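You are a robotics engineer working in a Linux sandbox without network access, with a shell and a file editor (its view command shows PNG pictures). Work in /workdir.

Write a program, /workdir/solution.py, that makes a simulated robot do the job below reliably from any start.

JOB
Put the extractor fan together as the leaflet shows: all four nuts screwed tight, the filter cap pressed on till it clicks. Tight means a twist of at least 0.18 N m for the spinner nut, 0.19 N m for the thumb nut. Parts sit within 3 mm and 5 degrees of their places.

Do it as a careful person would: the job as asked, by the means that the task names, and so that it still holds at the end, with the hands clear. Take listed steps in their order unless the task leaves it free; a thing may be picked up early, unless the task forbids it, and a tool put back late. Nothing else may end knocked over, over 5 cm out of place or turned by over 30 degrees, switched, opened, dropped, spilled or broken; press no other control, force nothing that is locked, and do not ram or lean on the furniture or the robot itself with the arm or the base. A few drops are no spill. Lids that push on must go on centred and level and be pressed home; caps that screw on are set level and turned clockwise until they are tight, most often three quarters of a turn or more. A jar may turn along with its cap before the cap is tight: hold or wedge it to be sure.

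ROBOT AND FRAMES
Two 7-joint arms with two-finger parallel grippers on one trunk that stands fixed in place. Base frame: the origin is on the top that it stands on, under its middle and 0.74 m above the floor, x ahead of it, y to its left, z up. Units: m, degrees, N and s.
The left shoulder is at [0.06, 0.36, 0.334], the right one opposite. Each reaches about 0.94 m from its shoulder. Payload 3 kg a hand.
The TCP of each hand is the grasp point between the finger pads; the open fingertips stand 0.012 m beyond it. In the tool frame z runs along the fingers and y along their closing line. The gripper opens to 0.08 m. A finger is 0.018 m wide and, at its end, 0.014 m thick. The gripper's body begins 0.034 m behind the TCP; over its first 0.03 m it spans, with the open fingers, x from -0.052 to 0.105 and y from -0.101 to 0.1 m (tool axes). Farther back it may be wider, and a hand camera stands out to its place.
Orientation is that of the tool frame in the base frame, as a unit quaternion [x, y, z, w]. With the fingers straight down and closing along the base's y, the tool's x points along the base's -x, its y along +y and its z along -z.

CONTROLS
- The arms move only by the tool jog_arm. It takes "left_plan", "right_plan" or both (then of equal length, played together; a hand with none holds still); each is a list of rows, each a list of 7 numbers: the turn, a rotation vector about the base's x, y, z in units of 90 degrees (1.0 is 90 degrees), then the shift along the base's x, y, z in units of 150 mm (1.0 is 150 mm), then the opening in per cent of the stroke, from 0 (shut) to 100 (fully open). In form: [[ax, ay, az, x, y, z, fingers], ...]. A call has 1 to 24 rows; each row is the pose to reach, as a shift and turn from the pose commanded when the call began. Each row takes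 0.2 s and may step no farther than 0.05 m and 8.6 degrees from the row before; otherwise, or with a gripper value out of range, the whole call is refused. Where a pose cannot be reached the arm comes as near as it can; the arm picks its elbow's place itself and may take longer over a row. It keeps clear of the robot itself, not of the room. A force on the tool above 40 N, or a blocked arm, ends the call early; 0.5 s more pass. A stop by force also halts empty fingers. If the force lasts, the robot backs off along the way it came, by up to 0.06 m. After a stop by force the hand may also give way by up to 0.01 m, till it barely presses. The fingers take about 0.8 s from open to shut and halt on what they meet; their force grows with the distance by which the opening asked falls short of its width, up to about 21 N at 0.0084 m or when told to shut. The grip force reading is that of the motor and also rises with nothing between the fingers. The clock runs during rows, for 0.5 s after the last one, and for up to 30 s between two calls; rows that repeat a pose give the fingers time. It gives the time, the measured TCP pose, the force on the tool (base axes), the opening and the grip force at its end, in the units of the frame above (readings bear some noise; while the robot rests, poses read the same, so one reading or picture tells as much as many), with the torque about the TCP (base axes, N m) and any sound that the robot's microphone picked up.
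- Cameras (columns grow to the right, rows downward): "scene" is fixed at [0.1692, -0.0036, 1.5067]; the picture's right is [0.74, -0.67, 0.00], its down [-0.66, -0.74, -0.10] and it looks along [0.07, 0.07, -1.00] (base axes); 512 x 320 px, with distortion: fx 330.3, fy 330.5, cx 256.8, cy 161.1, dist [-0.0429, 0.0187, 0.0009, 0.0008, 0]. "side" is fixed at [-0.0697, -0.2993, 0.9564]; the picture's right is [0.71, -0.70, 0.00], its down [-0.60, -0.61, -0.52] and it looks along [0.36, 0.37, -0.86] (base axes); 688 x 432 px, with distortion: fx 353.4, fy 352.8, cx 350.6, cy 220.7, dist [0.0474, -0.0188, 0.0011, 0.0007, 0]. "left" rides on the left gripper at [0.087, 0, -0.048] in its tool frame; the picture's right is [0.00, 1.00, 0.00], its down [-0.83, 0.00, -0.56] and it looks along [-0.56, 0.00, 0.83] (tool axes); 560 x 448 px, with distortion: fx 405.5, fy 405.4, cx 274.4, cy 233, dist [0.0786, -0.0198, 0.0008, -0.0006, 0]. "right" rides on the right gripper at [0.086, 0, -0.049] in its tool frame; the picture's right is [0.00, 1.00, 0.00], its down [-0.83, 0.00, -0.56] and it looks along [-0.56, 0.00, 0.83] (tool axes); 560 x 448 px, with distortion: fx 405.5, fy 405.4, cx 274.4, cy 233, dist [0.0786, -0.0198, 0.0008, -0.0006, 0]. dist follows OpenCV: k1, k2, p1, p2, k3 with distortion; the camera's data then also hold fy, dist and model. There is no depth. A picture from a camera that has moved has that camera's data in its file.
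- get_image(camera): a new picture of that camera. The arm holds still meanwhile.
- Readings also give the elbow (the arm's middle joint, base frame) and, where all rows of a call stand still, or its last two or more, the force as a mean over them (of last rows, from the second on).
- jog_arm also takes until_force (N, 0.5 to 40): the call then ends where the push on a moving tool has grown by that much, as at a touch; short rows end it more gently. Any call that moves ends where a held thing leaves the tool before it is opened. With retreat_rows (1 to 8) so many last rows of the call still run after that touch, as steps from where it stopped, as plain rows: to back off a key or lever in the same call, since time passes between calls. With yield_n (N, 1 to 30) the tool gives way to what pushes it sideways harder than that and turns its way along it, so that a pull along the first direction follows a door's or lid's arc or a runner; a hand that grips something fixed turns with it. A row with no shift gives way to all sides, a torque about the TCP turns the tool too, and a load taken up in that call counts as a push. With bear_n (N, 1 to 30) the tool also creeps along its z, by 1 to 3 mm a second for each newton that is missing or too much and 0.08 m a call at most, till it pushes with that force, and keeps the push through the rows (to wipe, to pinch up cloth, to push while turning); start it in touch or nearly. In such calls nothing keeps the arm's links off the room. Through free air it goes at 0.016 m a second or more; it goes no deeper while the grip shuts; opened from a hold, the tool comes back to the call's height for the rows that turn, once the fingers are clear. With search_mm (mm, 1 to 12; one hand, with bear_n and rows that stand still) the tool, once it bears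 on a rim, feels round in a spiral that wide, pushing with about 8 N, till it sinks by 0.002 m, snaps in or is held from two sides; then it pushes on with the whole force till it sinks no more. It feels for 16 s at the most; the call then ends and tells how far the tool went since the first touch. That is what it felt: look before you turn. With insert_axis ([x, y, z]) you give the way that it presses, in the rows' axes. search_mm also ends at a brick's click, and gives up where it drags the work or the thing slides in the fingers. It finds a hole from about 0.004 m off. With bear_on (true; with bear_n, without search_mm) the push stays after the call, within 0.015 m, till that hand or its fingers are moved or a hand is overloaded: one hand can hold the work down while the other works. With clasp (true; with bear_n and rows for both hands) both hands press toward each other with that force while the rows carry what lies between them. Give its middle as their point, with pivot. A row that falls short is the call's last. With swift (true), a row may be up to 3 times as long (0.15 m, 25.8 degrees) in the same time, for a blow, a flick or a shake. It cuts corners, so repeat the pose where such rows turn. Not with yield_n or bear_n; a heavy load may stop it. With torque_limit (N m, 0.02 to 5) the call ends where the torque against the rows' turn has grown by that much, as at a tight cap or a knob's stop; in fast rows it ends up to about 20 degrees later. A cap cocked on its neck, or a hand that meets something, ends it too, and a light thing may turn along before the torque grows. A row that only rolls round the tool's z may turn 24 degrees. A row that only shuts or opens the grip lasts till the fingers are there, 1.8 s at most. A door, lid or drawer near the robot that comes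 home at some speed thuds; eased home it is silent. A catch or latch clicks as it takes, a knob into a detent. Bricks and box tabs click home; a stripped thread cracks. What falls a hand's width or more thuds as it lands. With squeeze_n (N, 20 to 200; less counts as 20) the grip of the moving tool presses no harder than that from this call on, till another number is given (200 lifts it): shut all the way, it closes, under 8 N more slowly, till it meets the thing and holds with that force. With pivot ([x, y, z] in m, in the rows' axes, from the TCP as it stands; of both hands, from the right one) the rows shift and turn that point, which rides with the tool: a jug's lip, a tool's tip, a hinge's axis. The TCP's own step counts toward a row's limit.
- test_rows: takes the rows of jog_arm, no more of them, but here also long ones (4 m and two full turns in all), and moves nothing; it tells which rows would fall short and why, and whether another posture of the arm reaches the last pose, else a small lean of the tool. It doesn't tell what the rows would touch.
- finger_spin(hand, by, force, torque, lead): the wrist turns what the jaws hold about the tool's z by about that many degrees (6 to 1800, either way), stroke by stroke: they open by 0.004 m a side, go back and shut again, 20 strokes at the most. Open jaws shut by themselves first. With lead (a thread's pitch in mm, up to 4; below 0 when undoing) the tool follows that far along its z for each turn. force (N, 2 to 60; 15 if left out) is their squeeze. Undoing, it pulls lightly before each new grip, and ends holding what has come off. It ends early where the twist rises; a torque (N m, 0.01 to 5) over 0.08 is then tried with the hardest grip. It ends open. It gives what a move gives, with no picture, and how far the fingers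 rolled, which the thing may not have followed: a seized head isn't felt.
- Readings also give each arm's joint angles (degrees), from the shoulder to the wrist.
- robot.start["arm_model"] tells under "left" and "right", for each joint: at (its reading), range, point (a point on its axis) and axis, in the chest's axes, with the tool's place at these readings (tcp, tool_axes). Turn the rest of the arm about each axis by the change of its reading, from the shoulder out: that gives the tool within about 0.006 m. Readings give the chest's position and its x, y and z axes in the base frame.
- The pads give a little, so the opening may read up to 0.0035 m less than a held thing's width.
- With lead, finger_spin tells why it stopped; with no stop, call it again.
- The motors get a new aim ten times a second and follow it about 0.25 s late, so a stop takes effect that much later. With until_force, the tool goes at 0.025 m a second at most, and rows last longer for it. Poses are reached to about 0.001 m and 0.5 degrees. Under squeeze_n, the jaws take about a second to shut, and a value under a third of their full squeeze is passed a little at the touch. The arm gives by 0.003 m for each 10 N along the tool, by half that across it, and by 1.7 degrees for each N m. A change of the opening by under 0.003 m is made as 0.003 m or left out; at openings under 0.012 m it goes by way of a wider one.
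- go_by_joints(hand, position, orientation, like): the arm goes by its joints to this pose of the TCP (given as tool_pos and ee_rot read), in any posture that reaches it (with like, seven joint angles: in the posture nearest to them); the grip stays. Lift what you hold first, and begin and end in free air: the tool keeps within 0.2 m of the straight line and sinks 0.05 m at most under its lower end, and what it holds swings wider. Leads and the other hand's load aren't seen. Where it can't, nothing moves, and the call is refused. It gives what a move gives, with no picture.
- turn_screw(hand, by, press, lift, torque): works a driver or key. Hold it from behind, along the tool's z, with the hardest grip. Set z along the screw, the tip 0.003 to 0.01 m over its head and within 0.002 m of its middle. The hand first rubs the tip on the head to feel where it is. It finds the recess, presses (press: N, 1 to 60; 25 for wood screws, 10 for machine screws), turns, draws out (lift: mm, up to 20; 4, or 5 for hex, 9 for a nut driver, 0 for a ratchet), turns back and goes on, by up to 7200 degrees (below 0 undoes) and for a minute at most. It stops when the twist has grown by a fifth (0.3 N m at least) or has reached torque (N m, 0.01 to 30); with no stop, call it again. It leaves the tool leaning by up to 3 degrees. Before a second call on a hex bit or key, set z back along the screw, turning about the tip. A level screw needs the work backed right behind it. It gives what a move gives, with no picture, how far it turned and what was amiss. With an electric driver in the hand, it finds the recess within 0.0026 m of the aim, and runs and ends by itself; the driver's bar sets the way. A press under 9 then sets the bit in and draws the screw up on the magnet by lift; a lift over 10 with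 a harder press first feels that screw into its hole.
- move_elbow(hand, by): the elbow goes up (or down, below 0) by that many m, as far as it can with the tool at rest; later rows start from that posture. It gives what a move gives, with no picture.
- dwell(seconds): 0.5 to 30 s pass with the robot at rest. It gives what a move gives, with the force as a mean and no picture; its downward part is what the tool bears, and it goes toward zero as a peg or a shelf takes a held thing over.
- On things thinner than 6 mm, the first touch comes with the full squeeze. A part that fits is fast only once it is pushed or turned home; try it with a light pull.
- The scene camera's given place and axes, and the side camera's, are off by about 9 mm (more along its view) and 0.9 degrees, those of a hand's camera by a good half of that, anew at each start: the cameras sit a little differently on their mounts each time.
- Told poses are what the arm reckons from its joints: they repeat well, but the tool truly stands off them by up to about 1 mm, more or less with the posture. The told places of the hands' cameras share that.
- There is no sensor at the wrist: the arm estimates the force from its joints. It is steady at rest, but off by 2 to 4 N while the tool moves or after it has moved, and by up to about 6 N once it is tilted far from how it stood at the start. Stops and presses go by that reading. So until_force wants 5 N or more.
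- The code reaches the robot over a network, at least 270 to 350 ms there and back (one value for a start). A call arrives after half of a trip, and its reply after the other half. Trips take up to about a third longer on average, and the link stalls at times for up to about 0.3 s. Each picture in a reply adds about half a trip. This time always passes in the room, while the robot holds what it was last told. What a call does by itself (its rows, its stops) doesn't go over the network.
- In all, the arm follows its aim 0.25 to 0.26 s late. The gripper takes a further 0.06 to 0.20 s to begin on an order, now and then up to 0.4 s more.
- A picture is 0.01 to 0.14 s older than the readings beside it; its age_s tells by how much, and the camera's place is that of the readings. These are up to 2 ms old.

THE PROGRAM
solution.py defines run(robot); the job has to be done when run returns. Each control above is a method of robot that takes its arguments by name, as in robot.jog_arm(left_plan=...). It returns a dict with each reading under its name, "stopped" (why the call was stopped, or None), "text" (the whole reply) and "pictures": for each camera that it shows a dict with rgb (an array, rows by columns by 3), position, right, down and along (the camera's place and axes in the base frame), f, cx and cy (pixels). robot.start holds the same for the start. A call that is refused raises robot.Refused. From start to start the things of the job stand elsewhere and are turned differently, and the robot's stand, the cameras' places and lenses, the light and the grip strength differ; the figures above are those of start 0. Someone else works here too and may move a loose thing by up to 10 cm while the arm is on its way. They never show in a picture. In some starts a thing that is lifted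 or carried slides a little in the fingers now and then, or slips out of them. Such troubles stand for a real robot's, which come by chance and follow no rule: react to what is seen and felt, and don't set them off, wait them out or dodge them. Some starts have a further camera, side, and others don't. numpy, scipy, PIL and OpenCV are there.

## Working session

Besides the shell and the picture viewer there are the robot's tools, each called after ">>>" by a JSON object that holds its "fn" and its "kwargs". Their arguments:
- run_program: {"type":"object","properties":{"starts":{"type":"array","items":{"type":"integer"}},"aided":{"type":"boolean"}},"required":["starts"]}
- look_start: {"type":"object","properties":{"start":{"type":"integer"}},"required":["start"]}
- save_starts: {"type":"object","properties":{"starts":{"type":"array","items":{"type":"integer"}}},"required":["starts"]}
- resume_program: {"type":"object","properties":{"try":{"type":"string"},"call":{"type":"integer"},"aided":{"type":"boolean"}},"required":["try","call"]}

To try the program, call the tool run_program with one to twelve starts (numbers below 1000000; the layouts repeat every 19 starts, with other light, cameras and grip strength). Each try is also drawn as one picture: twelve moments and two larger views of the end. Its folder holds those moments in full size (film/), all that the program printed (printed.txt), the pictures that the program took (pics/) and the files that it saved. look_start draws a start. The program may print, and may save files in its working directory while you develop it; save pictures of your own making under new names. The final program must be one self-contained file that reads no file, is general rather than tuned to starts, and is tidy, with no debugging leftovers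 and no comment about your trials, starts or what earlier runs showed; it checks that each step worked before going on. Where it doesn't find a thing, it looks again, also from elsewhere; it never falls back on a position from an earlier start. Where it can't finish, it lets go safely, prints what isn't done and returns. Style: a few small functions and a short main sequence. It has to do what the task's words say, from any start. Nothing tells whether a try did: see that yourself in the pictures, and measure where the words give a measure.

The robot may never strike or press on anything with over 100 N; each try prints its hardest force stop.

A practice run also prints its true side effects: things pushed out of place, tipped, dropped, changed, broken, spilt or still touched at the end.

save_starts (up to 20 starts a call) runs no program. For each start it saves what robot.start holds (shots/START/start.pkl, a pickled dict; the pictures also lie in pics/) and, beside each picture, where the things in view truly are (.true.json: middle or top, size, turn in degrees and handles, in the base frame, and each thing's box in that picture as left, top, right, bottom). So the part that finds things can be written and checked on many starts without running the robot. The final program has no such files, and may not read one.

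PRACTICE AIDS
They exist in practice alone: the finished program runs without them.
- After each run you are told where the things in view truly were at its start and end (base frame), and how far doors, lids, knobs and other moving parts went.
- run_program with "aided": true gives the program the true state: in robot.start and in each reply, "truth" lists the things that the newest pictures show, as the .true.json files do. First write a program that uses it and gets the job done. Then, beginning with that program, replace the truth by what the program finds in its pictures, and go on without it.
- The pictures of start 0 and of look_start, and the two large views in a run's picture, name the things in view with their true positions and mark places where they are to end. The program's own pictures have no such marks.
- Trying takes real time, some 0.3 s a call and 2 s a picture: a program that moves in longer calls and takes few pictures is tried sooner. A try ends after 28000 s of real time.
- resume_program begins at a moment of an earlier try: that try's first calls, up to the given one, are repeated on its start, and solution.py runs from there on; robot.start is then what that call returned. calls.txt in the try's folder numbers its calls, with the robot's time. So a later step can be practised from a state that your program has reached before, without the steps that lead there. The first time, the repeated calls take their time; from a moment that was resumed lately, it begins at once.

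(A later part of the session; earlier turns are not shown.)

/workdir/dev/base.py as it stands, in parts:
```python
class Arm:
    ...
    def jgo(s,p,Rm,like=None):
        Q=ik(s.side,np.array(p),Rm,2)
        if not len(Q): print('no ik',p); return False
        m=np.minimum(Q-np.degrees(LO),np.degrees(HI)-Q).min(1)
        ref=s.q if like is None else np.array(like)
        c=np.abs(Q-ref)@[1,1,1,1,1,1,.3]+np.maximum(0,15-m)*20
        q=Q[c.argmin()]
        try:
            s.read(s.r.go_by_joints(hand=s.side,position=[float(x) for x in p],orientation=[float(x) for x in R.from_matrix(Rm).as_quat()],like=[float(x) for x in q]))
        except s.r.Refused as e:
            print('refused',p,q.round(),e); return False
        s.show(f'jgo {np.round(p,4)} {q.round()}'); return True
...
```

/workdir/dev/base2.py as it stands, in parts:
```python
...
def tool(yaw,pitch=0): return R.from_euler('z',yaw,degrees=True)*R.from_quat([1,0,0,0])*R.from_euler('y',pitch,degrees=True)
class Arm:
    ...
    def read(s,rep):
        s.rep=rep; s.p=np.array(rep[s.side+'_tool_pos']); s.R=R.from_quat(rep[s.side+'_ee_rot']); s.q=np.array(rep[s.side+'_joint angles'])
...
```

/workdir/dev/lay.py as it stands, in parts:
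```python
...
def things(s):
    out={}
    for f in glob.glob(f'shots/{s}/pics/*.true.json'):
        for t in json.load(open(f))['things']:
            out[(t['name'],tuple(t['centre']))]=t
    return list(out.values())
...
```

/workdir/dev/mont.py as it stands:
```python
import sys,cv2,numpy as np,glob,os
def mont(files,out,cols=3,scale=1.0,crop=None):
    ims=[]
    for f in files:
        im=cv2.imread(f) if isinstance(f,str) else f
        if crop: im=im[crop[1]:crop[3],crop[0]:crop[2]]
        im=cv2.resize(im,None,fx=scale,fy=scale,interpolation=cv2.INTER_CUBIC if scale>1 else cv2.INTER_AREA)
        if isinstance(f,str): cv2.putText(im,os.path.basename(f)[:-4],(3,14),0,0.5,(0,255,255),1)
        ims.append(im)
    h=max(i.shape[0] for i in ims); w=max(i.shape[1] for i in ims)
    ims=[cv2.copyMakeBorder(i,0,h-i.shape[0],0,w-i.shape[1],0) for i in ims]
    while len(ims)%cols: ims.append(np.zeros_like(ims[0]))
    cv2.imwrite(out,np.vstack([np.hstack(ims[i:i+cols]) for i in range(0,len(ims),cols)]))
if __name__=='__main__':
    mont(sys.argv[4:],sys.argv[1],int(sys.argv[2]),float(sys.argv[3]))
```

View /workdir/tmp/m.png

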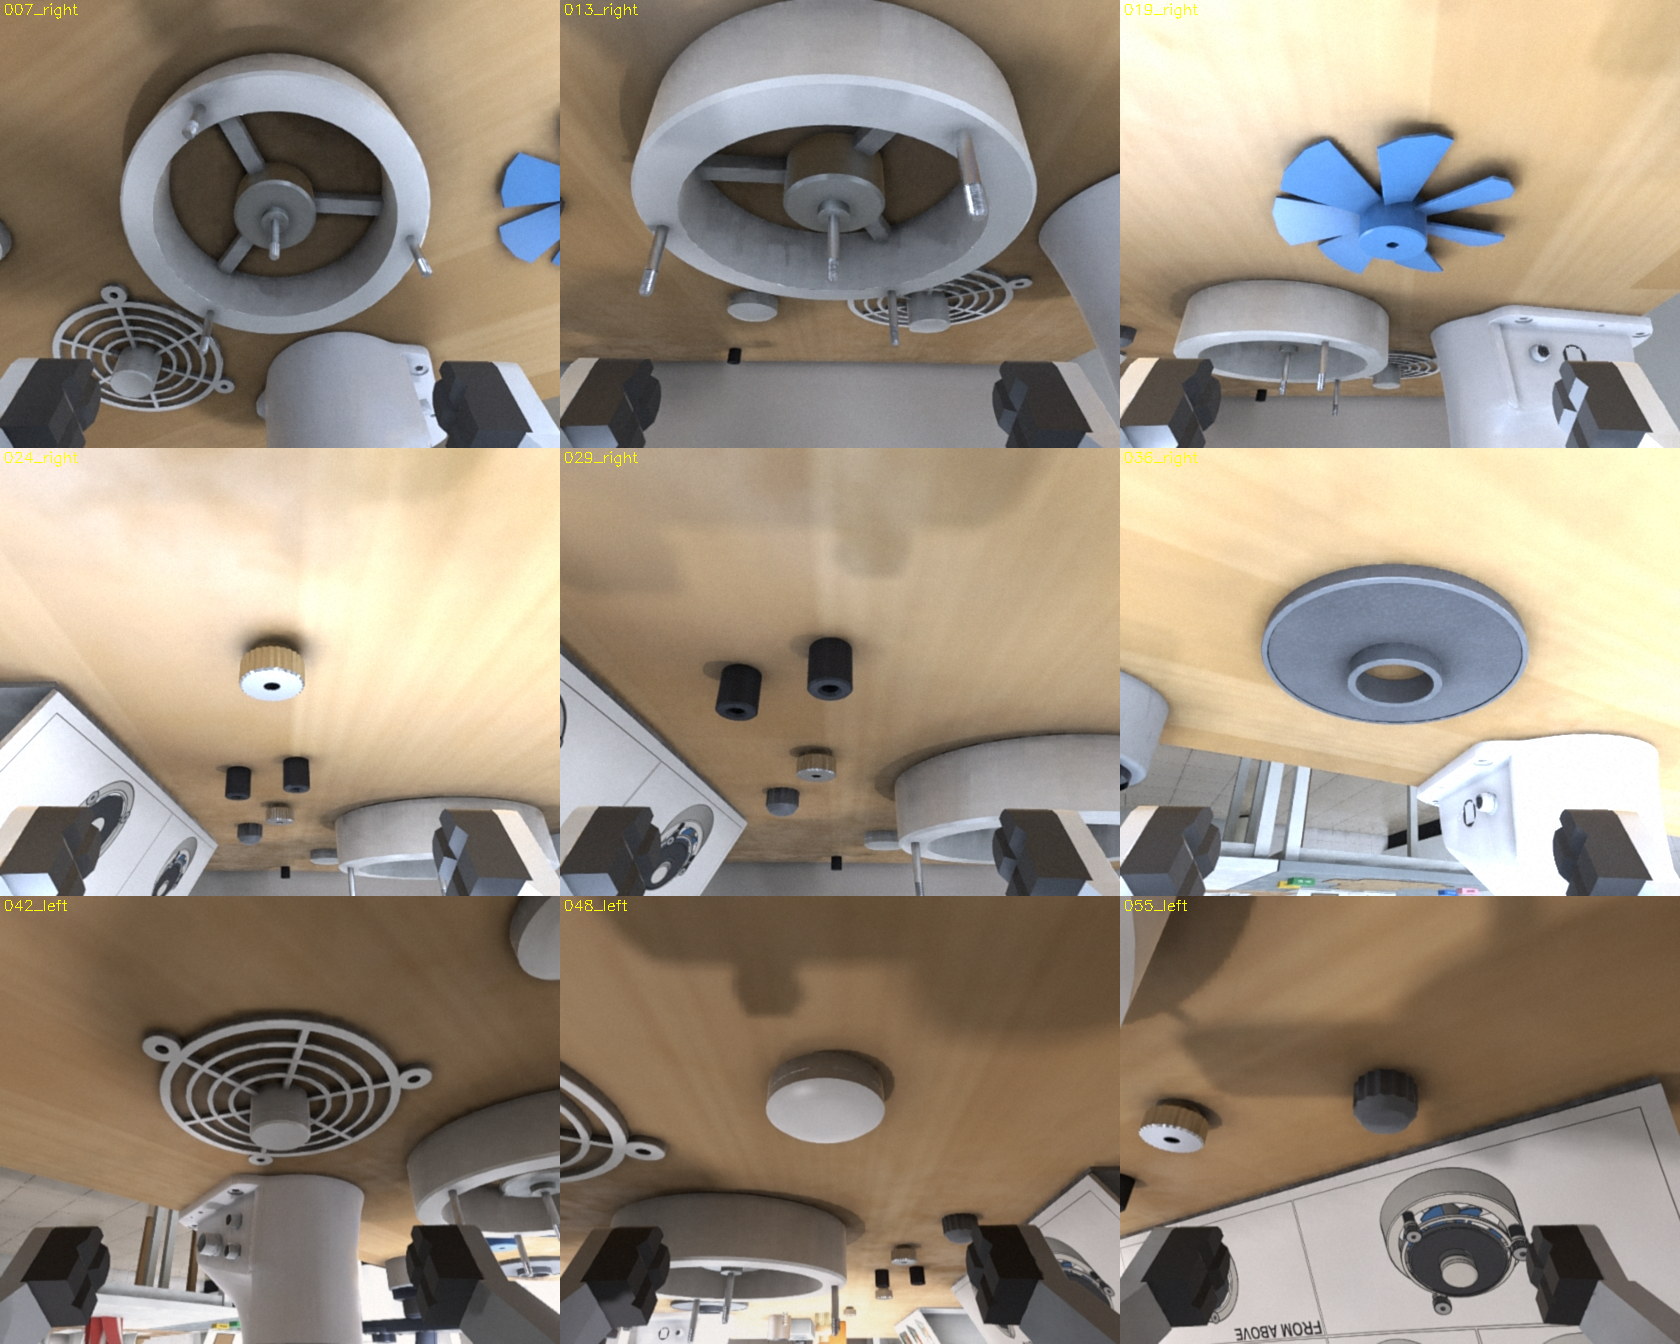

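View /workdir/tmp/m2.png

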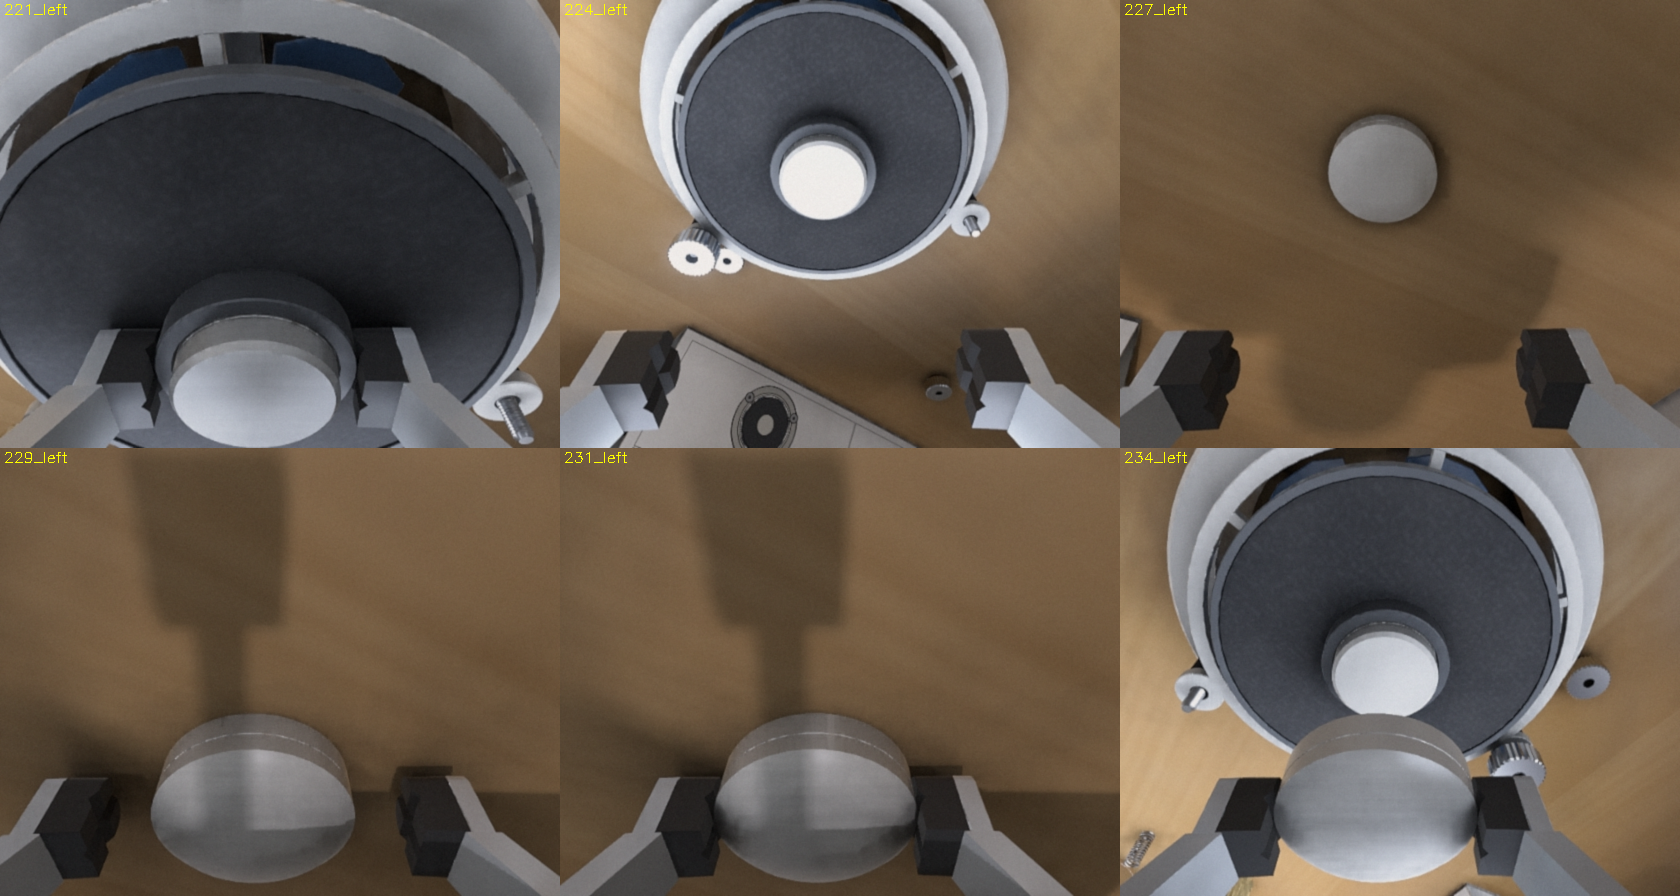

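```bash
mkdir -p /workdir/src; cd /workdir; cat > src/a_head.py <<'E'
"""Puts the extractor fan together as its leaflet shows, with two arms and their hand cameras."""
from collections import namedtuple

import cv2
import numpy as np
from scipy import ndimage
from scipy.optimize import least_squares
from scipy.spatial.transform import Rotation

# A part is a set of upright tubes: (distance from its axis, inner radius, outer radius, bottom, top).
# A tube off the axis stands there three times, 120 degrees apart. `edged` tubes have edges to
# measure by and `bulk` tubes only take up room. The fingers take it at height `grip`, `width` apart.
Kind = namedtuple("Kind", "count edged bulk grip width")
STUD_RING = 0.088
KINDS = {
    "housing": Kind(1, [(0, .078, .0975, 0, .0455), (0, 0, .027, .005, .029), (0, 0, .003, .036, .073),
                        (STUD_RING, 0, .003, .046, .083)], [], .064, .006),
    "impeller": Kind(1, [(0, .0035, .020, .012, .026)], [(0, .021, .070, 0, .016)], .028, .040),
    "spinner nut": Kind(1, [(0, 0, .0135, 0, .014)], [], .018, .027),
    "sleeve": Kind(3, [(0, .004, .009, 0, .020)], [], .020, .017),
    "grille": Kind(1, [(0, .074, .0795, 0, .004), (0, 0, .020, .004, .030), (STUD_RING, .004, .0105, 0, .005)],
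                   [], .024, .040),
    "thumb nut": Kind(3, [(0, .0033, .0126, 0, .016)], [], .016, .025),
    "filter": Kind(1, [(0, .0655, .069, 0, .005), (0, .0205, .025, .005, .017)], [(0, .026, .065, 0, .004)],
                   .020, .049),
    "cap": Kind(1, [(0, 0, .025, 0, .015)], [], .015, .049),
}

CELL = 0.002
TABLE = np.moveaxis(np.mgrid[0:0.74:CELL, -0.70:0.96:CELL], 0, -1)
E
cat > src/b_see.py <<'E'


# ---------------------------------------------------------------- parts and pictures

def polar(radius, angle):
    return np.stack([radius * np.cos(angle), radius * np.sin(angle)], -1)


def lift(xy, z):
    xy = np.asarray(xy)
    return np.concatenate([xy[..., :2], np.broadcast_to(z, xy.shape[:-1])[..., None]], -1)


def spread(tubes):
    """Rows of (x, y, inner radius, outer radius, bottom, top) for a part's tubes."""
    return [(*polar(ring, angle), *rest) for ring, *rest in tubes
            for angle in np.radians([0, 120, 240] if ring else [0])]


class Thing:
    """A part and its pose: x, y, z of the middle of its foot, tilt about x and y, turn about z."""

    def __init__(self, name, pose):
        self.name, self.kind = name, KINDS[name]
        self.pose = np.r_[pose, np.zeros(6 - len(pose))]
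        self.edged, self.bulk = spread(self.kind.edged), spread(self.kind.bulk)
        self.radius = max(np.hypot(x, y) + outer for x, y, _, outer, _, _ in self.edged + self.bulk)

    @property
    def xy(self):
        return self.pose[:2]

    @property
    def rotation(self):
        return Rotation.from_rotvec([*self.pose[3:5], 0]) * Rotation.from_rotvec([0, 0, self.pose[5]])

    def to_base(self, points):
        return self.rotation.apply(points) + self.pose[:3]

    def from_base(self, points):
        return self.rotation.inv().apply(points - self.pose[:3])

    def edges(self, eye):
        """Points and tangents, in the part's frame, of its rims and of its outline as seen from eye."""
        eye = self.from_base(eye)
        points, tangents = [], []
        for x, y, inner, outer, bottom, top in self.edged:
            step = np.linalg.norm(eye - [x, y, top]) / 120
            for radius, z in [(outer, top), (outer, bottom), (inner, top)][:3 if inner else 2]:
                angle = np.linspace(0, 2 * np.pi, int(np.clip(2 * np.pi * radius / step, 12, 150)), endpoint=False)
                points.append(lift([x, y] + polar(radius, angle), z))
                tangents.append(lift(polar(1, angle + np.pi / 2), 0))
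            distance = np.hypot(eye[0] - x, eye[1] - y)
            if distance > outer:
                z = np.arange(bottom + step, top - step / 2, step / 2)
                for side in (-1, 1):
                    angle = np.arctan2(eye[1] - y, eye[0] - x) + side * np.arccos(outer / distance)
                    points.append(lift([x, y] + polar(outer, angle + 0 * z), z))
                    tangents.append(np.tile([0, 0, 1], (len(z), 1)))
        return np.vstack(points), np.vstack(tangents)

    def hides(self, points, eye):
        """Which of these points (base frame) lie behind this part."""
        points, eye = self.from_base(points), self.from_base(eye)
        hidden = np.zeros(len(points), bool)
        for x, y, inner, outer, bottom, top in self.edged + self.bulk:
            heights = np.linspace(bottom, top, 2 + int(1.5 * (top - bottom) / (outer - inner)))
            share = (heights[:, None] - points[:, 2]) / (eye[2] - points[:, 2])
            rho = np.linalg.norm(points[:, :2] + share[..., None] * (eye - points)[:, :2] - [x, y], axis=-1)
            hidden |= ((share > 0.002) & (rho < outer - 0.0002) & (rho > inner + 0.0002 - (inner == 0))).any(0)
        return hidden


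class View:
    """One picture of a hand camera."""

    def __init__(self, camera, shot, opening):
        self.camera, self.shot = camera, shot
        self.told = Rotation.from_matrix(np.transpose([shot["right"], shot["down"], shot["along"]]))
        self.tcp = shot["position"] + self.told.apply(camera.tcp)
        self.tool = self.told * camera.tool
        rgb = np.asarray(shot["rgb"], np.float32)
        self.image = cv2.GaussianBlur(np.sqrt(rgb), (0, 0), 0.7)
        logs = np.log(cv2.GaussianBlur(rgb, (0, 0), 1.0) + 8)
        self.tint, self.light = logs[..., 2] - logs[..., 0], logs.mean(-1)
        self.clear = np.zeros(rgb.shape[:2], np.uint8)
        self.clear[3:-3, 3:-3] = 1
        for side in (-1, 1):
            finger = [(x, side * (opening / 2 + y), z) for x in (-.012, .012)
                      for y, z in ((-.001, .014), (.017, .014), (-.001, -.02), (.035, -.02))]
            outline = cv2.convexHull(self.project(self.tcp + self.tool.apply(finger)).astype(np.int32))
            cv2.fillConvexPoly(self.clear, outline, 0)

    @property
    def eye(self):
        return self.shot["position"] + self.told.apply(self.camera.error[:3])

    def project(self, points):
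        axes = (self.told * Rotation.from_rotvec(self.camera.error[3:])).as_matrix()
        local = (points - self.eye) @ axes
        x, y = np.moveaxis(np.clip(local[..., :2] / np.maximum(local[..., 2:], 1e-3), -1.3, 1.3), -1, 0)
        (k1, k2, p1, p2, _), r2, shot = self.shot["dist"], x * x + y * y, self.shot
        gain = 1 + k1 * r2 + k2 * r2 * r2
        return np.stack([(x * gain + 2 * p1 * x * y + p2 * (r2 + 2 * x * x)) * shot["f"] + shot["cx"],
                         (y * gain + 2 * p2 * x * y + p1 * (r2 + 2 * y * y)) * shot["fy"] + shot["cy"]], -1)

    @staticmethod
    def sample(image, pixels):
        return cv2.remap(image, pixels.astype(np.float32), None, cv2.INTER_LINEAR, borderMode=cv2.BORDER_REPLICATE)

    def from_above(self, z):
        """Tint against the wood, brightness and visibility of the level at height z, cell by cell."""
        pixels = self.project(lift(TABLE, z))
        return (self.sample(self.tint, pixels) - self.camera.wood, self.sample(self.light, pixels),
                self.sample(self.clear, pixels).astype(np.float32))

    def match(self, thing, reach, blockers=()):
        """For the thing's visible edge points: the points, their normals in the picture, and the
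        offset and strength of the edge that the picture shows within reach pixels."""
        local, tangents = thing.edges(self.eye)
        points = thing.to_base(local)
        pixels = self.project(points)
        along = self.project(thing.to_base(local + tangents * 1e-3)) - pixels
        keep = (self.sample(self.clear, pixels[None])[0] > 0) & (np.linalg.norm(along, axis=1) > 0.15)
        for other in (thing, *blockers):
            keep &= ~other.hides(points, self.eye)
        if not keep.any():
            return local[:0], pixels[:0], np.zeros(0), np.zeros(0)
        along = along[keep] / np.linalg.norm(along[keep], axis=1, keepdims=True)
        normals, steps = along[:, ::-1] * [1, -1], np.arange(-reach - 1, reach + 1.1, 0.5)
        line = pixels[keep, None] + steps[:, None] * normals[:, None]
        profile = sum(self.sample(self.image, line + k * along[:, None]) for k in (-1.5, 0, 1.5)) / 3
        slope = np.linalg.norm(profile[:, 2:] - profile[:, :-2], axis=2)
        left, mid, right, steps = slope[:, :-2], slope[:, 1:-1], slope[:, 2:], steps[2:-2]
        score = np.sqrt(mid) * (mid >= left) * (mid > right) * np.exp(-(steps / reach) ** 2)
        best = np.arange(len(mid)), score.argmax(1)
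        offset = steps[best[1]] + (left - right)[best] / 4 / np.minimum((left + right - 2 * mid)[best], -1e-6)
        strength = np.clip((mid[best] - 0.2) / 0.6, 0, 1) * (score[best] > 0)
        return local[keep], normals, np.clip(offset, -reach, reach), strength


def support(thing, views, blockers=(), reach=1.5):
    """How much of the thing's outline the pictures show where its pose puts it, from 0 to 1."""
    found = [view.match(thing, reach, blockers)[2:] for view in views]
    offset, strength = map(np.concatenate, zip(*found))
    return (strength * np.exp(-(offset / (0.7 * reach)) ** 2)).sum() / (len(offset) + 5)


def refine(thing, views, slack, blockers=(), reach=6):
    """Moves the thing's pose onto its edges in the pictures; slack is the play of each of its six numbers."""
    prior, slack = thing.pose.copy(), np.maximum(slack, 1e-7)
    for reach in (reach, reach, (reach + 1) // 2 + 0.5, 2, 1.5):
        pose, rows = thing.pose.copy(), []
        for view in views:
            local, normals, offset, strength = view.match(thing, reach, blockers)
            shifted = []
            for nudge in np.eye(7, 6, -1) * 1e-4:
                thing.pose = pose + nudge
                shifted.append((view.project(thing.to_base(local)) * normals).sum(1))
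            thing.pose = pose
            rows.append(np.column_stack([*((s - shifted[0]) / 1e-4 for s in shifted[1:]), offset, strength]))
        rows, change = np.vstack(rows), np.zeros(6)
        slopes, offset, strength = rows[:, :6], rows[:, 6], rows[:, 7]
        for scale in (reach, reach / 2, reach / 3, reach / 4):
            weighted = slopes.T * strength / (1 + ((offset - slopes @ change) / scale) ** 2)
            change = np.linalg.solve(weighted @ slopes + np.diag(slack ** -2.0),
                                     weighted @ offset + (prior - pose) / slack ** 2)
        thing.pose = pose + change
    return support(thing, views, blockers)
E
cat > dev/off.py <<'E'
import sys,json,glob,os,pickle
sys.path.insert(0,'/workdir/dev')
for f in sorted(glob.glob('/workdir/src/*.py')): exec(compile(open(f).read(),f,'exec'))
from mont import mont
from lay import things as _th
np.set_printoptions(precision=4,suppress=True,linewidth=170)
NAME={'fan housing':'housing','impeller':'impeller','rubber sleeve':'sleeve','fan grille':'grille','grease filter':'filter','spinner nut':'spinner nut','thumb nut':'thumb nut','filter cap':'cap'}
def true_things(start):
    os.chdir('/workdir'); out=[]
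    for t in _th(start%19):
        if t['name'] in NAME:
            n=NAME[t['name']]; c=np.array(t['centre'][:2]); a=np.radians(t['yaw']+90)
            if n=='grille': c=c-polar(0.0095,a)
            out.append(Thing(n,[*c,0,0,0,a]))
    return out
class Cam:
    def __init__(s):
        A=Rotation.from_matrix(np.array([[0,1,0],[-.829,0,-.559],[-.559,0,.829]]).T); s.tool=A.inv(); s.tcp=A.inv().apply([-0.087,0,0.048]); s.error=np.zeros(6); s.wood=-0.55
def load(f,cam,opening=0.08):
    j=json.load(open(f[:-4]+'.json')); j['rgb']=cv2.imread(f)[...,::-1].copy(); j['position']=np.array(j['position']); v=View(cam,j,opening); v.name=f; return v
def views_of(d,cams=None):
    cams=cams or {'left':Cam(),'right':Cam()}
    return [load(f,cams[f[:-4].split('_')[-1]]) for f in sorted(glob.glob(d+'/pics/*.png')) if '/000_' not in f and f[:-4].split('_')[-1] in cams],cams
def draw(v,things,s=1,blockers=(),crop=None):
    im=cv2.resize(np.ascontiguousarray(v.shot['rgb'][...,::-1]),None,fx=s,fy=s,interpolation=cv2.INTER_CUBIC)
    for t in things:
        l,n,o,w=v.match(t,1.5,blockers)
        if len(l):
            for u,k,oo in zip(v.project(t.to_base(l)),w,o): cv2.circle(im,tuple(int(q) for q in np.round(((u+.5)*s-.5)*16)),10 if s<3 else 20,(0,255,0) if k>.3 and abs(oo)<1 else (0,0,255),-1,cv2.LINE_AA,4)
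    if crop:
        t=things[0]; u=v.project(t.to_base([0,0,t.edged[0][5]*.7]))*s; h=crop*s//2
        im=cv2.getRectSubPix(im,(2*h,2*h),(float(round(u[0]))+.5,float(round(u[1]))+.5))
    return im
E
cat > src/c_find.py <<'E'


# ---------------------------------------------------------------- finding parts

def band(image, inner, outer):
    """The mean of a table map over a ring round each cell."""
    size = int(outer / CELL) + 2
    rho = np.hypot(*np.mgrid[-size:size + 1, -size:size + 1]) * CELL
    ring = np.clip(np.minimum(outer - rho, rho - inner + (inner == 0)) / CELL + 0.5, 0, 1)
    return cv2.filter2D(image, -1, (ring / ring.sum()).astype(np.float32))


def likeness(view, name):
    """A table map of how much each place looks like the middle of such a part."""
    _, inner, outer, _, top = KINDS[name].edged[0]
    tint, light, clear = view.from_above(top)
    grey = np.clip(tint / 0.3 - 0.3, 0, 1)

    def mean(image, near, far):
        return band(image * clear, near, far) / np.maximum(band(clear, near, far), 0.01)

    if name == "impeller":
        blue = np.clip(tint / 0.3 - 2.7, 0, 1)
        tests = [mean(blue, 0, .02), (mean(blue, .055, .068) - mean(blue, .072, .085)) / 0.45,
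                 0.6 + mean(light, .007, .012) - mean(light, 0, .003)]
    elif name == "housing":
        tests = [mean(grey, .080, .096) - 0.7 * mean(grey, .100, .112), 2 - 2 * mean(grey, .058, .074)]
    elif name == "grille":
        tests = [mean(grey, 0, .010), (mean(grey, .074, .079) - mean(grey, .082, .088)) / 0.65,
                 2 - 2 * np.abs(mean(grey, .03, .072) - 0.4) / 0.6]
    elif name == "filter":
        tests = [mean(grey, .030, .068) - mean(grey, .071, .082), 2 - 2 * mean(grey, 0, .012)]
    else:
        face = mean(light, .005, outer - .002)
        hole, dark = face - mean(light, 0, .002), mean(light, outer + .008, outer + .016) - face
        tests = [mean(grey, outer / 2, outer - .001) - mean(grey, outer + .002, outer + .008)]
        tests += {"thumb nut": [hole / 0.3, 2 - dark / 0.6], "sleeve": [dark / 0.7],
                  "spinner nut": [1.6 - np.abs(hole) / 0.2, 3 - dark / 0.4],
                  "cap": [1.6 - np.abs(hole) / 0.2, 1.5 - dark / 0.3]}[name]
    seen = band(clear, 0, outer + .006) > (0.6 if outer > 0.05 else 0.9)
    return tests[0] * np.clip(tests[1:], 0, 1).prod(0) * seen


def sightings(view, name, least=0.4):
    """The parts of this kind that the picture seems to show on the table, each with its score."""
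    score = likeness(view, name)
    peaks = np.argwhere((score > least) & (score == ndimage.maximum_filter(score, 15)))
    found = []
    for cell in sorted(map(tuple, peaks), key=lambda cell: -score[cell])[:8]:
        thing = Thing(name, TABLE[cell])
        found.append((score[cell], refine(thing, [view], [.004, .004, 0, 0, 0, 0]), thing))
    return found
E
cat > dev/t2.py <<'E'
exec(open('/workdir/dev/off.py').read())
import time,collections
T=collections.defaultdict(list); F=collections.defaultdict(list); t0=time.time()
for d in sorted(glob.glob('runs/016_*'))+['runs/012_start0','runs/012_start8']:
    st=int(d.split('start')[1]); tr=true_things(st); V,cams=views_of(d); V=V[:8]
    for c in cams.values(): c.wood=np.median([np.percentile(v.tint[:320],35) for v in V if v.camera is c])
    best={id(t):(0,0) for t in tr}
    for v in V:
        for name in KINDS:
            for s,sup,th in sightings(v,name,0.25):
                m=[t for t in tr if t.name==name and np.linalg.norm(t.xy-th.xy)<0.02]
                if m: T[name].append((s,sup)); best[id(m[0])]=max(best[id(m[0])],(s,sup))
                else:
                    near=[t.name for t in tr if np.linalg.norm(t.xy-th.xy)<0.02]
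                    F[name].append((round(float(s),2),round(float(sup),2),st,os.path.basename(v.name)[:5],th.xy.round(2).tolist(),near))
    print(st,[(t.name,np.round(best[id(t)],2).tolist()) for t in tr if best[id(t)][0]<0.7])
print(time.time()-t0)
for n in KINDS:
    a=np.array(T[n]); print(n,len(a),np.percentile(a[:,0],[0,10,50]).round(2),np.percentile(a[:,1],[0,10,50]).round(2),len(F[n])); 
    for f in sorted(F[n],reverse=True)[:5]: print('     ',f)
E
python3 dev/t2.py
```

```text
19 []
21 []
22 []
23 []
24 []
25 []
26 []
27 []
28 []
0 []
8 []
133.42648792266846
housing 31 [0.37 0.83 0.95] [0.12 0.33 0.49] 374
      (0.53, 0.18, 22, '022_r', [0.26, 0.2], [])
      (0.45, 0.15, 27, '012_l', [0.23, -0.11], [])
      (0.44, 0.28, 28, '007_l', [0.3, 0.66], ['grille'])
      (0.41, 0.11, 0, '012_l', [0.53, 0.34], [])
      (0.4, 0.13, 23, '020_r', [0.18, 0.03], [])
impeller 37 [0.29 0.5  0.76] [0.16 0.4  0.62] 19
      (0.58, 0.2, 19, '020_r', [0.2, 0.09], [])
      (0.56, 0.28, 26, '004_r', [0.18, -0.12], [])
      (0.53, 0.25, 28, '015_l', [0.18, 0.13], [])
      (0.49, 0.2, 25, '015_l', [0.17, 0.14], [])
      (0.47, 0.22, 23, '020_r', [0.21, 0.02], [])
spinner nut 46 [0.57 0.9  0.96] [0.41 0.52 0.63] 626
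      (0.87, 0.55, 8, '005_r', [0.38, -0.54], [])
      (0.86, 0.61, 23, '005_r', [0.38, -0.64], [])
      (0.84, 0.56, 24, '005_r', [0.38, -0.54], [])
      (0.84, 0.46, 23, '012_l', [0.31, -0.06], ['thumb nut'])
      (0.84, 0.42, 25, '012_l', [0.22, -0.03], ['thumb nut'])
sleeve 121 [0.47 0.83 0.9 ] [0.3  0.55 0.69] 70
      (0.78, 0.27, 27, '005_r', [0.38, -0.53], [])
      (0.67, 0.22, 27, '017_r', [0.38, -0.53], [])
      (0.56, 0.26, 24, '017_r', [0.38, -0.53], [])
      (0.55, 0.24, 21, '005_r', [0.38, -0.62], [])
      (0.55, 0.24, 8, '005_r', [0.38, -0.54], [])
grille 96 [0.42 1.   1.  ] [0.37 0.48 0.54] 242
      (0.53, 0.1, 27, '017_r', [0.59, 0.08], [])
      (0.52, 0.2, 0, '017_r', [0.26, 0.29], [])
      (0.52, 0.18, 27, '020_r', [0.34, 0.3], [])
      (0.51, 0.17, 27, '020_r', [0.13, 0.1], ['impeller'])
      (0.51, 0.1, 21, '017_r', [0.61, 0.08], [])
thumb nut 143 [0.44 0.89 0.97] [0.43 0.53 0.61] 348
      (0.81, 0.5, 23, '005_r', [0.36, -0.46], [])
      (0.81, 0.44, 21, '005_r', [0.35, -0.45], [])
      (0.8, 0.62, 19, '005_r', [0.35, -0.47], [])
      (0.78, 0.34, 27, '005_r', [0.36, -0.36], [])
      (0.74, 0.59, 28, '005_r', [0.34, -0.47], [])
filter 35 [0.28 0.85 0.97] [0.28 0.57 0.65] 260
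      (0.59, 0.16, 24, '022_r', [0.58, -0.2], [])
      (0.57, 0.12, 27, '022_r', [0.57, -0.19], [])
      (0.56, 0.21, 21, '022_r', [0.27, 0.24], [])
      (0.52, 0.27, 22, '010_l', [0.3, 0.22], [])
      (0.5, 0.21, 28, '020_r', [0.29, 0.29], [])
cap 29 [0.64 0.85 0.96] [0.63 0.64 0.7 ] 637
      (0.82, 0.52, 22, '005_r', [0.22, -0.5], [])
      (0.75, 0.68, 0, '005_r', [0.21, -0.39], [])
      (0.68, 0.51, 27, '005_r', [0.22, -0.28], [])
      (0.68, 0.47, 27, '022_r', [0.22, -0.31], [])
      (0.63, 0.56, 19, '005_r', [0.22, -0.39], [])
```

```bash
cd /workdir; cat > dev/t3.py <<'E'
exec(open('/workdir/dev/off.py').read())
def calibrate(cam, views, marks):
    for reach in (0.02,0.003,0.002):
        seen=[]
        for v in views:
            for name in {m.name for m in marks}:
                for score,sup,t in sightings(v,name,0.6):
                    k=min(range(len(marks)),key=lambda k:np.linalg.norm(marks[k].xy-t.xy))
                    if marks[k].name==name and np.linalg.norm(marks[k].xy-t.xy)<reach and sup>0.4:
                        z=t.edged[0][5]; seen.append((v,k,z,v.project(lift(t.xy,z))))
        def res(x):
            cam.error=x[:6]; P=x[6:].reshape(-1,2)
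            return np.r_[np.concatenate([v.project(lift(P[k],z))-u for v,k,z,u in seen]),x[:6]/0.03,(P-P0).ravel()/0.03]
        P0=np.array([m.xy for m in marks]); r=least_squares(res,np.r_[cam.error,P0.ravel()],loss='soft_l1',f_scale=0.5,x_scale=1e-3)
        cam.error=r.x[:6]
        for m,p in zip(marks,r.x[6:].reshape(-1,2)): m.pose[:2]=p
        if reach==0.003: break
    e=np.abs(r.fun[:2*len(seen)]).reshape(-1,2); low=np.array([v.tcp[2]<0.2 for v,*_ in seen])
    return f'n {low.sum()} {(~low).sum()} med {np.median(e[low]):.2f} {np.median(e[~low]):.2f} max {e[low].max():.1f}'
def tcp_ray(cam):
    "where the points 0.01 and 0.1 under the TCP really are, in told tool axes (mm): effect of the correction"
    out=[]
    for h in (0.01,0.1):
        p=cam.tcp+cam.tool.apply([0,0,h]); q=Rotation.from_rotvec(cam.error[3:]).inv().apply(p-cam.error[:3]); out.append(cam.tool.inv().apply(q-p)*1000)
    return np.concatenate(out).round(2)
if __name__=='__main__':
  out={}
  for d in sorted(glob.glob('runs/016_*')):
    st=int(d.split('start')[1]); V,cams=views_of(d); V=V[:20]
    for side,c in cams.items():
        W=[v for v in V if v.camera is c]; c.wood=np.median([np.percentile(v.tint[:320],35) for v in W[:4]])
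        marks=[t for t in true_things(st) if t.name in ('thumb nut','sleeve','spinner nut','impeller')]
        s=calibrate(c,W,marks); tr=[t for t in true_things(st) if t.name in ('thumb nut','sleeve','spinner nut','impeller')]
        e=np.array([m.xy-t.xy for m,t in zip(marks,tr)])*1000
        print(st,side[0],(c.error[:3]*1000).round(1),np.degrees(c.error[3:]).round(2),s,tcp_ray(c),'vs truth',np.abs(e).max(0).round(1)); out[st,side]=(c.error.copy(),c.wood); full=tcp_ray(c)
        if st<23:
          for sub in (W[:2]+W[4::2],W[2:4]+W[5::2]):
            c.error=np.zeros(6); calibrate(c,sub,[t for t in true_things(st) if t.name in ('thumb nut','sleeve','spinner nut','impeller')]); print('      half',tcp_ray(c)-full)
  pickle.dump(out,open('tmp/cal.pkl','wb'))
E
time python3 dev/t3.py
```

```text
19 l [-5.5  1.8 10.2] [0.29 0.4  0.1 ] n 16 17 med 0.25 0.13 max 0.7 [ 6.93  4.96 -7.83  6.48  4.35 -7.83] vs truth [1.  2.3]
      half [-0.21 -0.15  0.09 -0.13 -0.14  0.09]
      half [ 0.23  0.06 -0.46  0.24  0.04 -0.46]
19 r [ 1.4  2.4 -5.6] [-0.06  0.15 -0.17] n 17 13 med 0.16 0.15 max 1.3 [-1.05 -1.78  6.11 -0.96 -1.81  6.11] vs truth [0.7 1.6]
      half [ 2.57  1.37 -2.85  2.19  0.79 -2.85]
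      half [ 0.01 -0.08  0.43 -0.08 -0.04  0.43]
21 l [ 1.4 -5.8  4.6] [ 0.19 -0.06  0.17] n 15 21 med 0.19 0.19 max 1.7 [-2.4  -1.16 -7.3  -2.69 -1.22 -7.3 ] vs truth [2.9 1. ]
      half [-0.03  0.09  0.23 -0.04  0.05  0.23]
      half [-0.46  0.13  0.85 -0.51  0.08  0.85]
21 r [-9.1 -0.3 -2.2] [-0.35 -0.54 -0.03] n 14 10 med 0.31 0.13 max 4.2 [-1.07 10.    2.15 -0.52 10.73  2.15] vs truth [1.5 2.2]
      half [ 3.37 -3.17 -4.93  2.85 -3.72 -4.93]
      half [ 0.33 -0.19 -0.75  0.39 -0.19 -0.76]
22 l [ 6.5 -1.   4.9] [0.38 0.52 0.01] n 10 17 med 0.40 0.14 max 1.3 [ 1.61 -7.32 -5.23  1.01 -8.01 -5.24] vs truth [1.2 0.5]
      half [ 0.09 -0.22 -0.01  0.17 -0.11  0.  ]
      half [ 0.    0.14  0.06 -0.04  0.08  0.07]
22 r [ 1.6  1.3 -1. ] [0.1  0.3  0.31] n 11 12 med 0.19 0.16 max 1.0 [ 0.4  -1.92  1.33  0.24 -2.59  1.33] vs truth [2.  1.7]
      half [-1.03 -0.39  1.7  -0.71 -0.17  1.69]
      half [ 0.12 -0.35 -0.35  0.19 -0.12 -0.35]
23 l [4.9 2.5 1.8] [ 0.23 -0.15  0.2 ] n 16 14 med 0.34 0.18 max 5.3 [ 2.82 -4.49 -0.43  2.46 -4.47 -0.43] vs truth [1.2 0.8]
23 r [-3.  -3.5  9.6] [ 0.24 -0.2  -0.25] n 18 14 med 0.39 0.27 max 2.1 [  2.22   3.08 -10.26   1.84   3.55 -10.26] vs truth [1.1 0.8]
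24 l [-2.2  8.2 -9.8] [0.55 0.35 0.19] n 17 16 med 0.14 0.13 max 0.7 [ 0.68  1.61 11.9  -0.19  0.98 11.9 ] vs truth [1.  1.8]
24 r [-2.9 -3.   2.8] [ 0.08  0.16 -0.02] n 17 16 med 0.16 0.10 max 1.8 [-1.    2.62 -4.05 -1.12  2.43 -4.05] vs truth [0.7 1.8]
25 l [-1.2 -6.4  2.2] [ 0.44 -0.14 -0.04] n 16 19 med 0.31 0.18 max 1.4 [-4.48  1.37 -6.16 -5.17  1.58 -6.16] vs truth [0.8 1.4]
25 r [-4.   3.9 -2.2] [-0.48  0.23  0.16] n 17 16 med 0.15 0.10 max 1.1 [2.5  3.66 4.71 3.25 3.22 4.71] vs truth [1.3 1.6]
26 l [-7.  -1.6  5.8] [0.3  0.05 0.86] n 7 16 med 0.16 0.13 max 0.6 [ 1.71  7.53 -6.13  1.23  6.71 -6.14] vs truth [0.8 2.4]
26 r [ 7.9  2.3 -2.5] [-0.02 -0.   -0.13] n 10 17 med 0.11 0.21 max 0.4 [ 0.52 -7.96  3.36  0.55 -7.84  3.36] vs truth [1.9 1.4]
27 l [-2.8  5.9 -4.9] [-0.16 -0.19  0.51] n 13 17 med 0.20 0.09 max 0.6 [2.39 3.4  7.59 2.64 3.2  7.59] vs truth [2.2 0.9]
27 r [-1.1 -1.4  0.7] [-0.15 -0.39  0.43] n 6 10 med 0.18 0.06 max 0.4 [-0.65  2.01 -1.14 -0.4   2.13 -1.14] vs truth [1.8 0.9]
28 l [-4.4  0.8  1. ] [ 0.47  0.29 -0.36] n 22 21 med 0.29 0.18 max 1.6 [ 0.76  3.62 -1.09  0.02  3.56 -1.09] vs truth [1.3 0.6]
28 r [-4.1  6.4  0. ] [-0.34  0.68 -0.02] n 25 14 med 0.39 0.14 max 1.7 [5.67 2.9  4.07 6.21 2.02 4.06] vs truth [2.1 2.8]
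real	5m19.231s
user	5m15.475s
sys	0m5.595s
```

```bash
cd /workdir; cat > dev/t4.py <<'E'
exec(open('/workdir/dev/off.py').read())
cal=pickle.load(open('tmp/cal.pkl','rb')); ims={}
for d in sorted(glob.glob('runs/016_*')):
    st=int(d.split('start')[1]); V,cams=views_of(d); V=V[8:20]
    for side,c in cams.items():
        c.error,c.wood=cal[st,side]; W=[v for v in V if v.camera is c]
        for t in true_things(st):
            ok=[v for v in W if v.sample(v.clear,v.project(t.to_base([0,0,.01]))[None,None])[0,0] and np.linalg.norm(v.eye[:2]-t.xy)<0.17]
            if len(ok)>=3:
                refine(t,ok,[.003,.003,0,0,0,0]); p=t.pose.copy(); e=[]
                for v in ok: u=Thing(t.name,p); refine(u,[v],[.003,.003,0,0,0,0]); e.append(v.tool.inv().apply(u.pose[:3]-p[:3])[:2]*1000)
                u=Thing(t.name,p); refine(u,ok,[.003,.003,.003,0,0,0])
                ims.setdefault(t.name,[]).append((draw(ok[len(ims.get(t.name,[]))%3],[t],3,crop=100),np.array(e),u.pose[2]*1000))
for n,l in ims.items():
    e=np.vstack([x[1] for x in l]); print(n,len(l),'per-view err mean',e.mean(0).round(2),'sd',e.std(0).round(2),'max',np.abs(e).max(0).round(2),'z',np.round([x[2] for x in l],1)[:12])
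mont([x[0] for n in ims for x in (ims[n][::max(1,len(ims[n])//6)]*6)[:6]],'tmp/m.png',6,1)
E
time python3 dev/t4.py
```

```text
sleeve 10 per-view err mean [-0.1   0.02] sd [0.3 0.2] max [1.01 0.66] z [ 0.2  0.   0.2 -0.3 -0.3 -1.  -0.5  0.1 -0.4 -0.5]
thumb nut 32 per-view err mean [-0.03 -0.01] sd [0.37 0.31] max [1.74 1.11] z [-0.2 -0.7  0.1 -0.1  0.2 -0.4  0.2 -0.6 -0.2 -0.6 -0.3 -0.4]
spinner nut 8 per-view err mean [-0.1   0.01] sd [0.17 0.2 ] max [0.46 0.54] z [ 0.4  0.7  0.3  0.3  0.3  0.4  0.2 -0.2]
real	0m15.346s
user	0m14.165s
sys	0m0.581s
```

View /workdir/tmp/m.png

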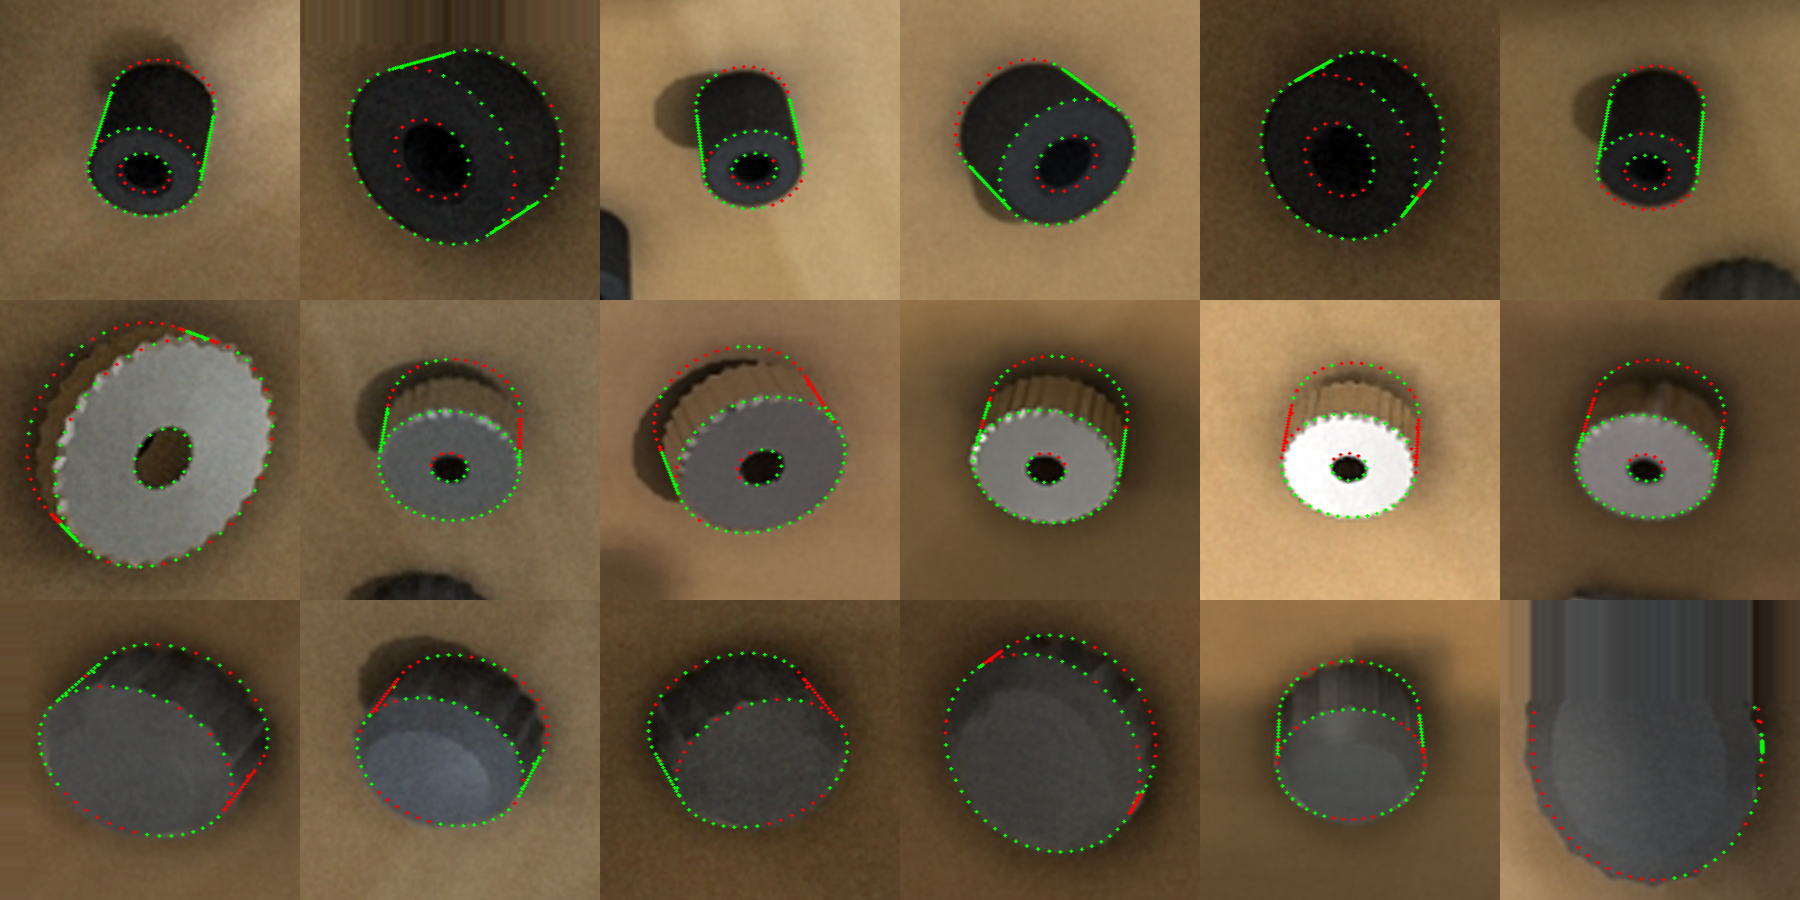

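```bash
cd /workdir; cat > dev/geo.py <<'E'
exec(open('/workdir/dev/off.py').read())
def fitgeo(name,cases,edged,free,slack=[.003,.003,0,0,0,0],iters=4):
    "cases: (views, pose, blockers); free: list of (tube, field)"
    edged=[list(t) for t in edged]
    def mk(p,e):
        t=Thing(name,p); t.edged=spread(e); return t
    poses=[c[1].copy() for c in cases]
    for it in range(iters):
        for k,(vs,_,bl) in enumerate(cases):
            t=mk(poses[k],edged); refine(t,vs,slack,bl,reach=3); poses[k]=t.pose
        for (i,j) in free:
            d=np.linspace(-1,1,7)*(0.0015 if it==0 else 0.0005); sc=[]
            for x in d:
                e=[list(t) for t in edged]; e[i][j]+=x; sc.append(np.mean([support(mk(p,e),c[0],c[2],reach=2) for p,c in zip(poses,cases)]))
            k=int(np.argmax(sc)); x=d[k]
            if 0<k<6: x+=(sc[k-1]-sc[k+1])/2/(sc[k-1]+sc[k+1]-2*sc[k])*(d[1]-d[0])
            edged[i][j]+=x
        print(name,round(max(sc),3),np.round(edged,4).tolist())
    return edged,poses
if __name__=='__main__':
    cal=pickle.load(open('tmp/cal.pkl','rb')); C={}
    for d in sorted(glob.glob('runs/016_*')):
        st=int(d.split('start')[1]); V,cams=views_of(d); V=V[8:20]
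        for side,c in cams.items():
            c.error,c.wood=cal[st,side]
            for t in true_things(st):
                for v in V:
                    u=v.project(t.to_base([0,0,.01]))
                    if v.camera is c and 60<u[0]<500 and 50<u[1]<300: 
                        q=Thing(t.name,t.pose); refine(q,[v],[.003,.003,0,0,0,0],reach=8); C.setdefault(t.name,[]).append(([v],q.pose,()))
    print({k:len(v) for k,v in C.items()})
    fitgeo('thumb nut',C['thumb nut'][::4],[(0,.003,.0125,.005,.016)],[(0,1),(0,2),(0,3)])
    fitgeo('sleeve',C['sleeve'][::2],[(0,.0035,.009,0,.02)],[(0,1),(0,2),(0,3)])
    fitgeo('spinner nut',C['spinner nut'],[(0,0,.0135,0,.014),(0,0,.009,.018,.02)],[(0,2),(0,3),(0,4),(1,2),(1,4)])
E
time python3 dev/geo.py
```

```text
{'sleeve': 46, 'thumb nut': 152, 'spinner nut': 30}
thumb nut 0.671 [[0.0, 0.003, 0.0124, 0.0056, 0.016]]
thumb nut 0.681 [[0.0, 0.003, 0.0124, 0.0058, 0.016]]
thumb nut 0.683 [[0.0, 0.003, 0.0124, 0.0059, 0.016]]
thumb nut 0.685 [[0.0, 0.003, 0.0124, 0.006, 0.016]]
sleeve 0.855 [[0.0, 0.0033, 0.0088, 0.0015, 0.02]]
sleeve 0.865 [[0.0, 0.0033, 0.0089, 0.0017, 0.02]]
sleeve 0.865 [[0.0, 0.0033, 0.0089, 0.0018, 0.02]]
sleeve 0.866 [[0.0, 0.0033, 0.0089, 0.0018, 0.02]]
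spinner nut 0.526 [[0.0, 0.0, 0.0136, 0.0012, 0.014], [0.0, 0.0, 0.0095, 0.018, 0.0193]]
spinner nut 0.56 [[0.0, 0.0, 0.0137, 0.0014, 0.014], [0.0, 0.0, 0.0098, 0.018, 0.019]]
spinner nut 0.564 [[0.0, 0.0, 0.0138, 0.0014, 0.014], [0.0, 0.0, 0.0098, 0.018, 0.019]]
spinner nut 0.565 [[0.0, 0.0, 0.0138, 0.0015, 0.014], [0.0, 0.0, 0.0099, 0.018, 0.019]]
real	0m21.046s
user	0m20.168s
sys	0m0.868s
```

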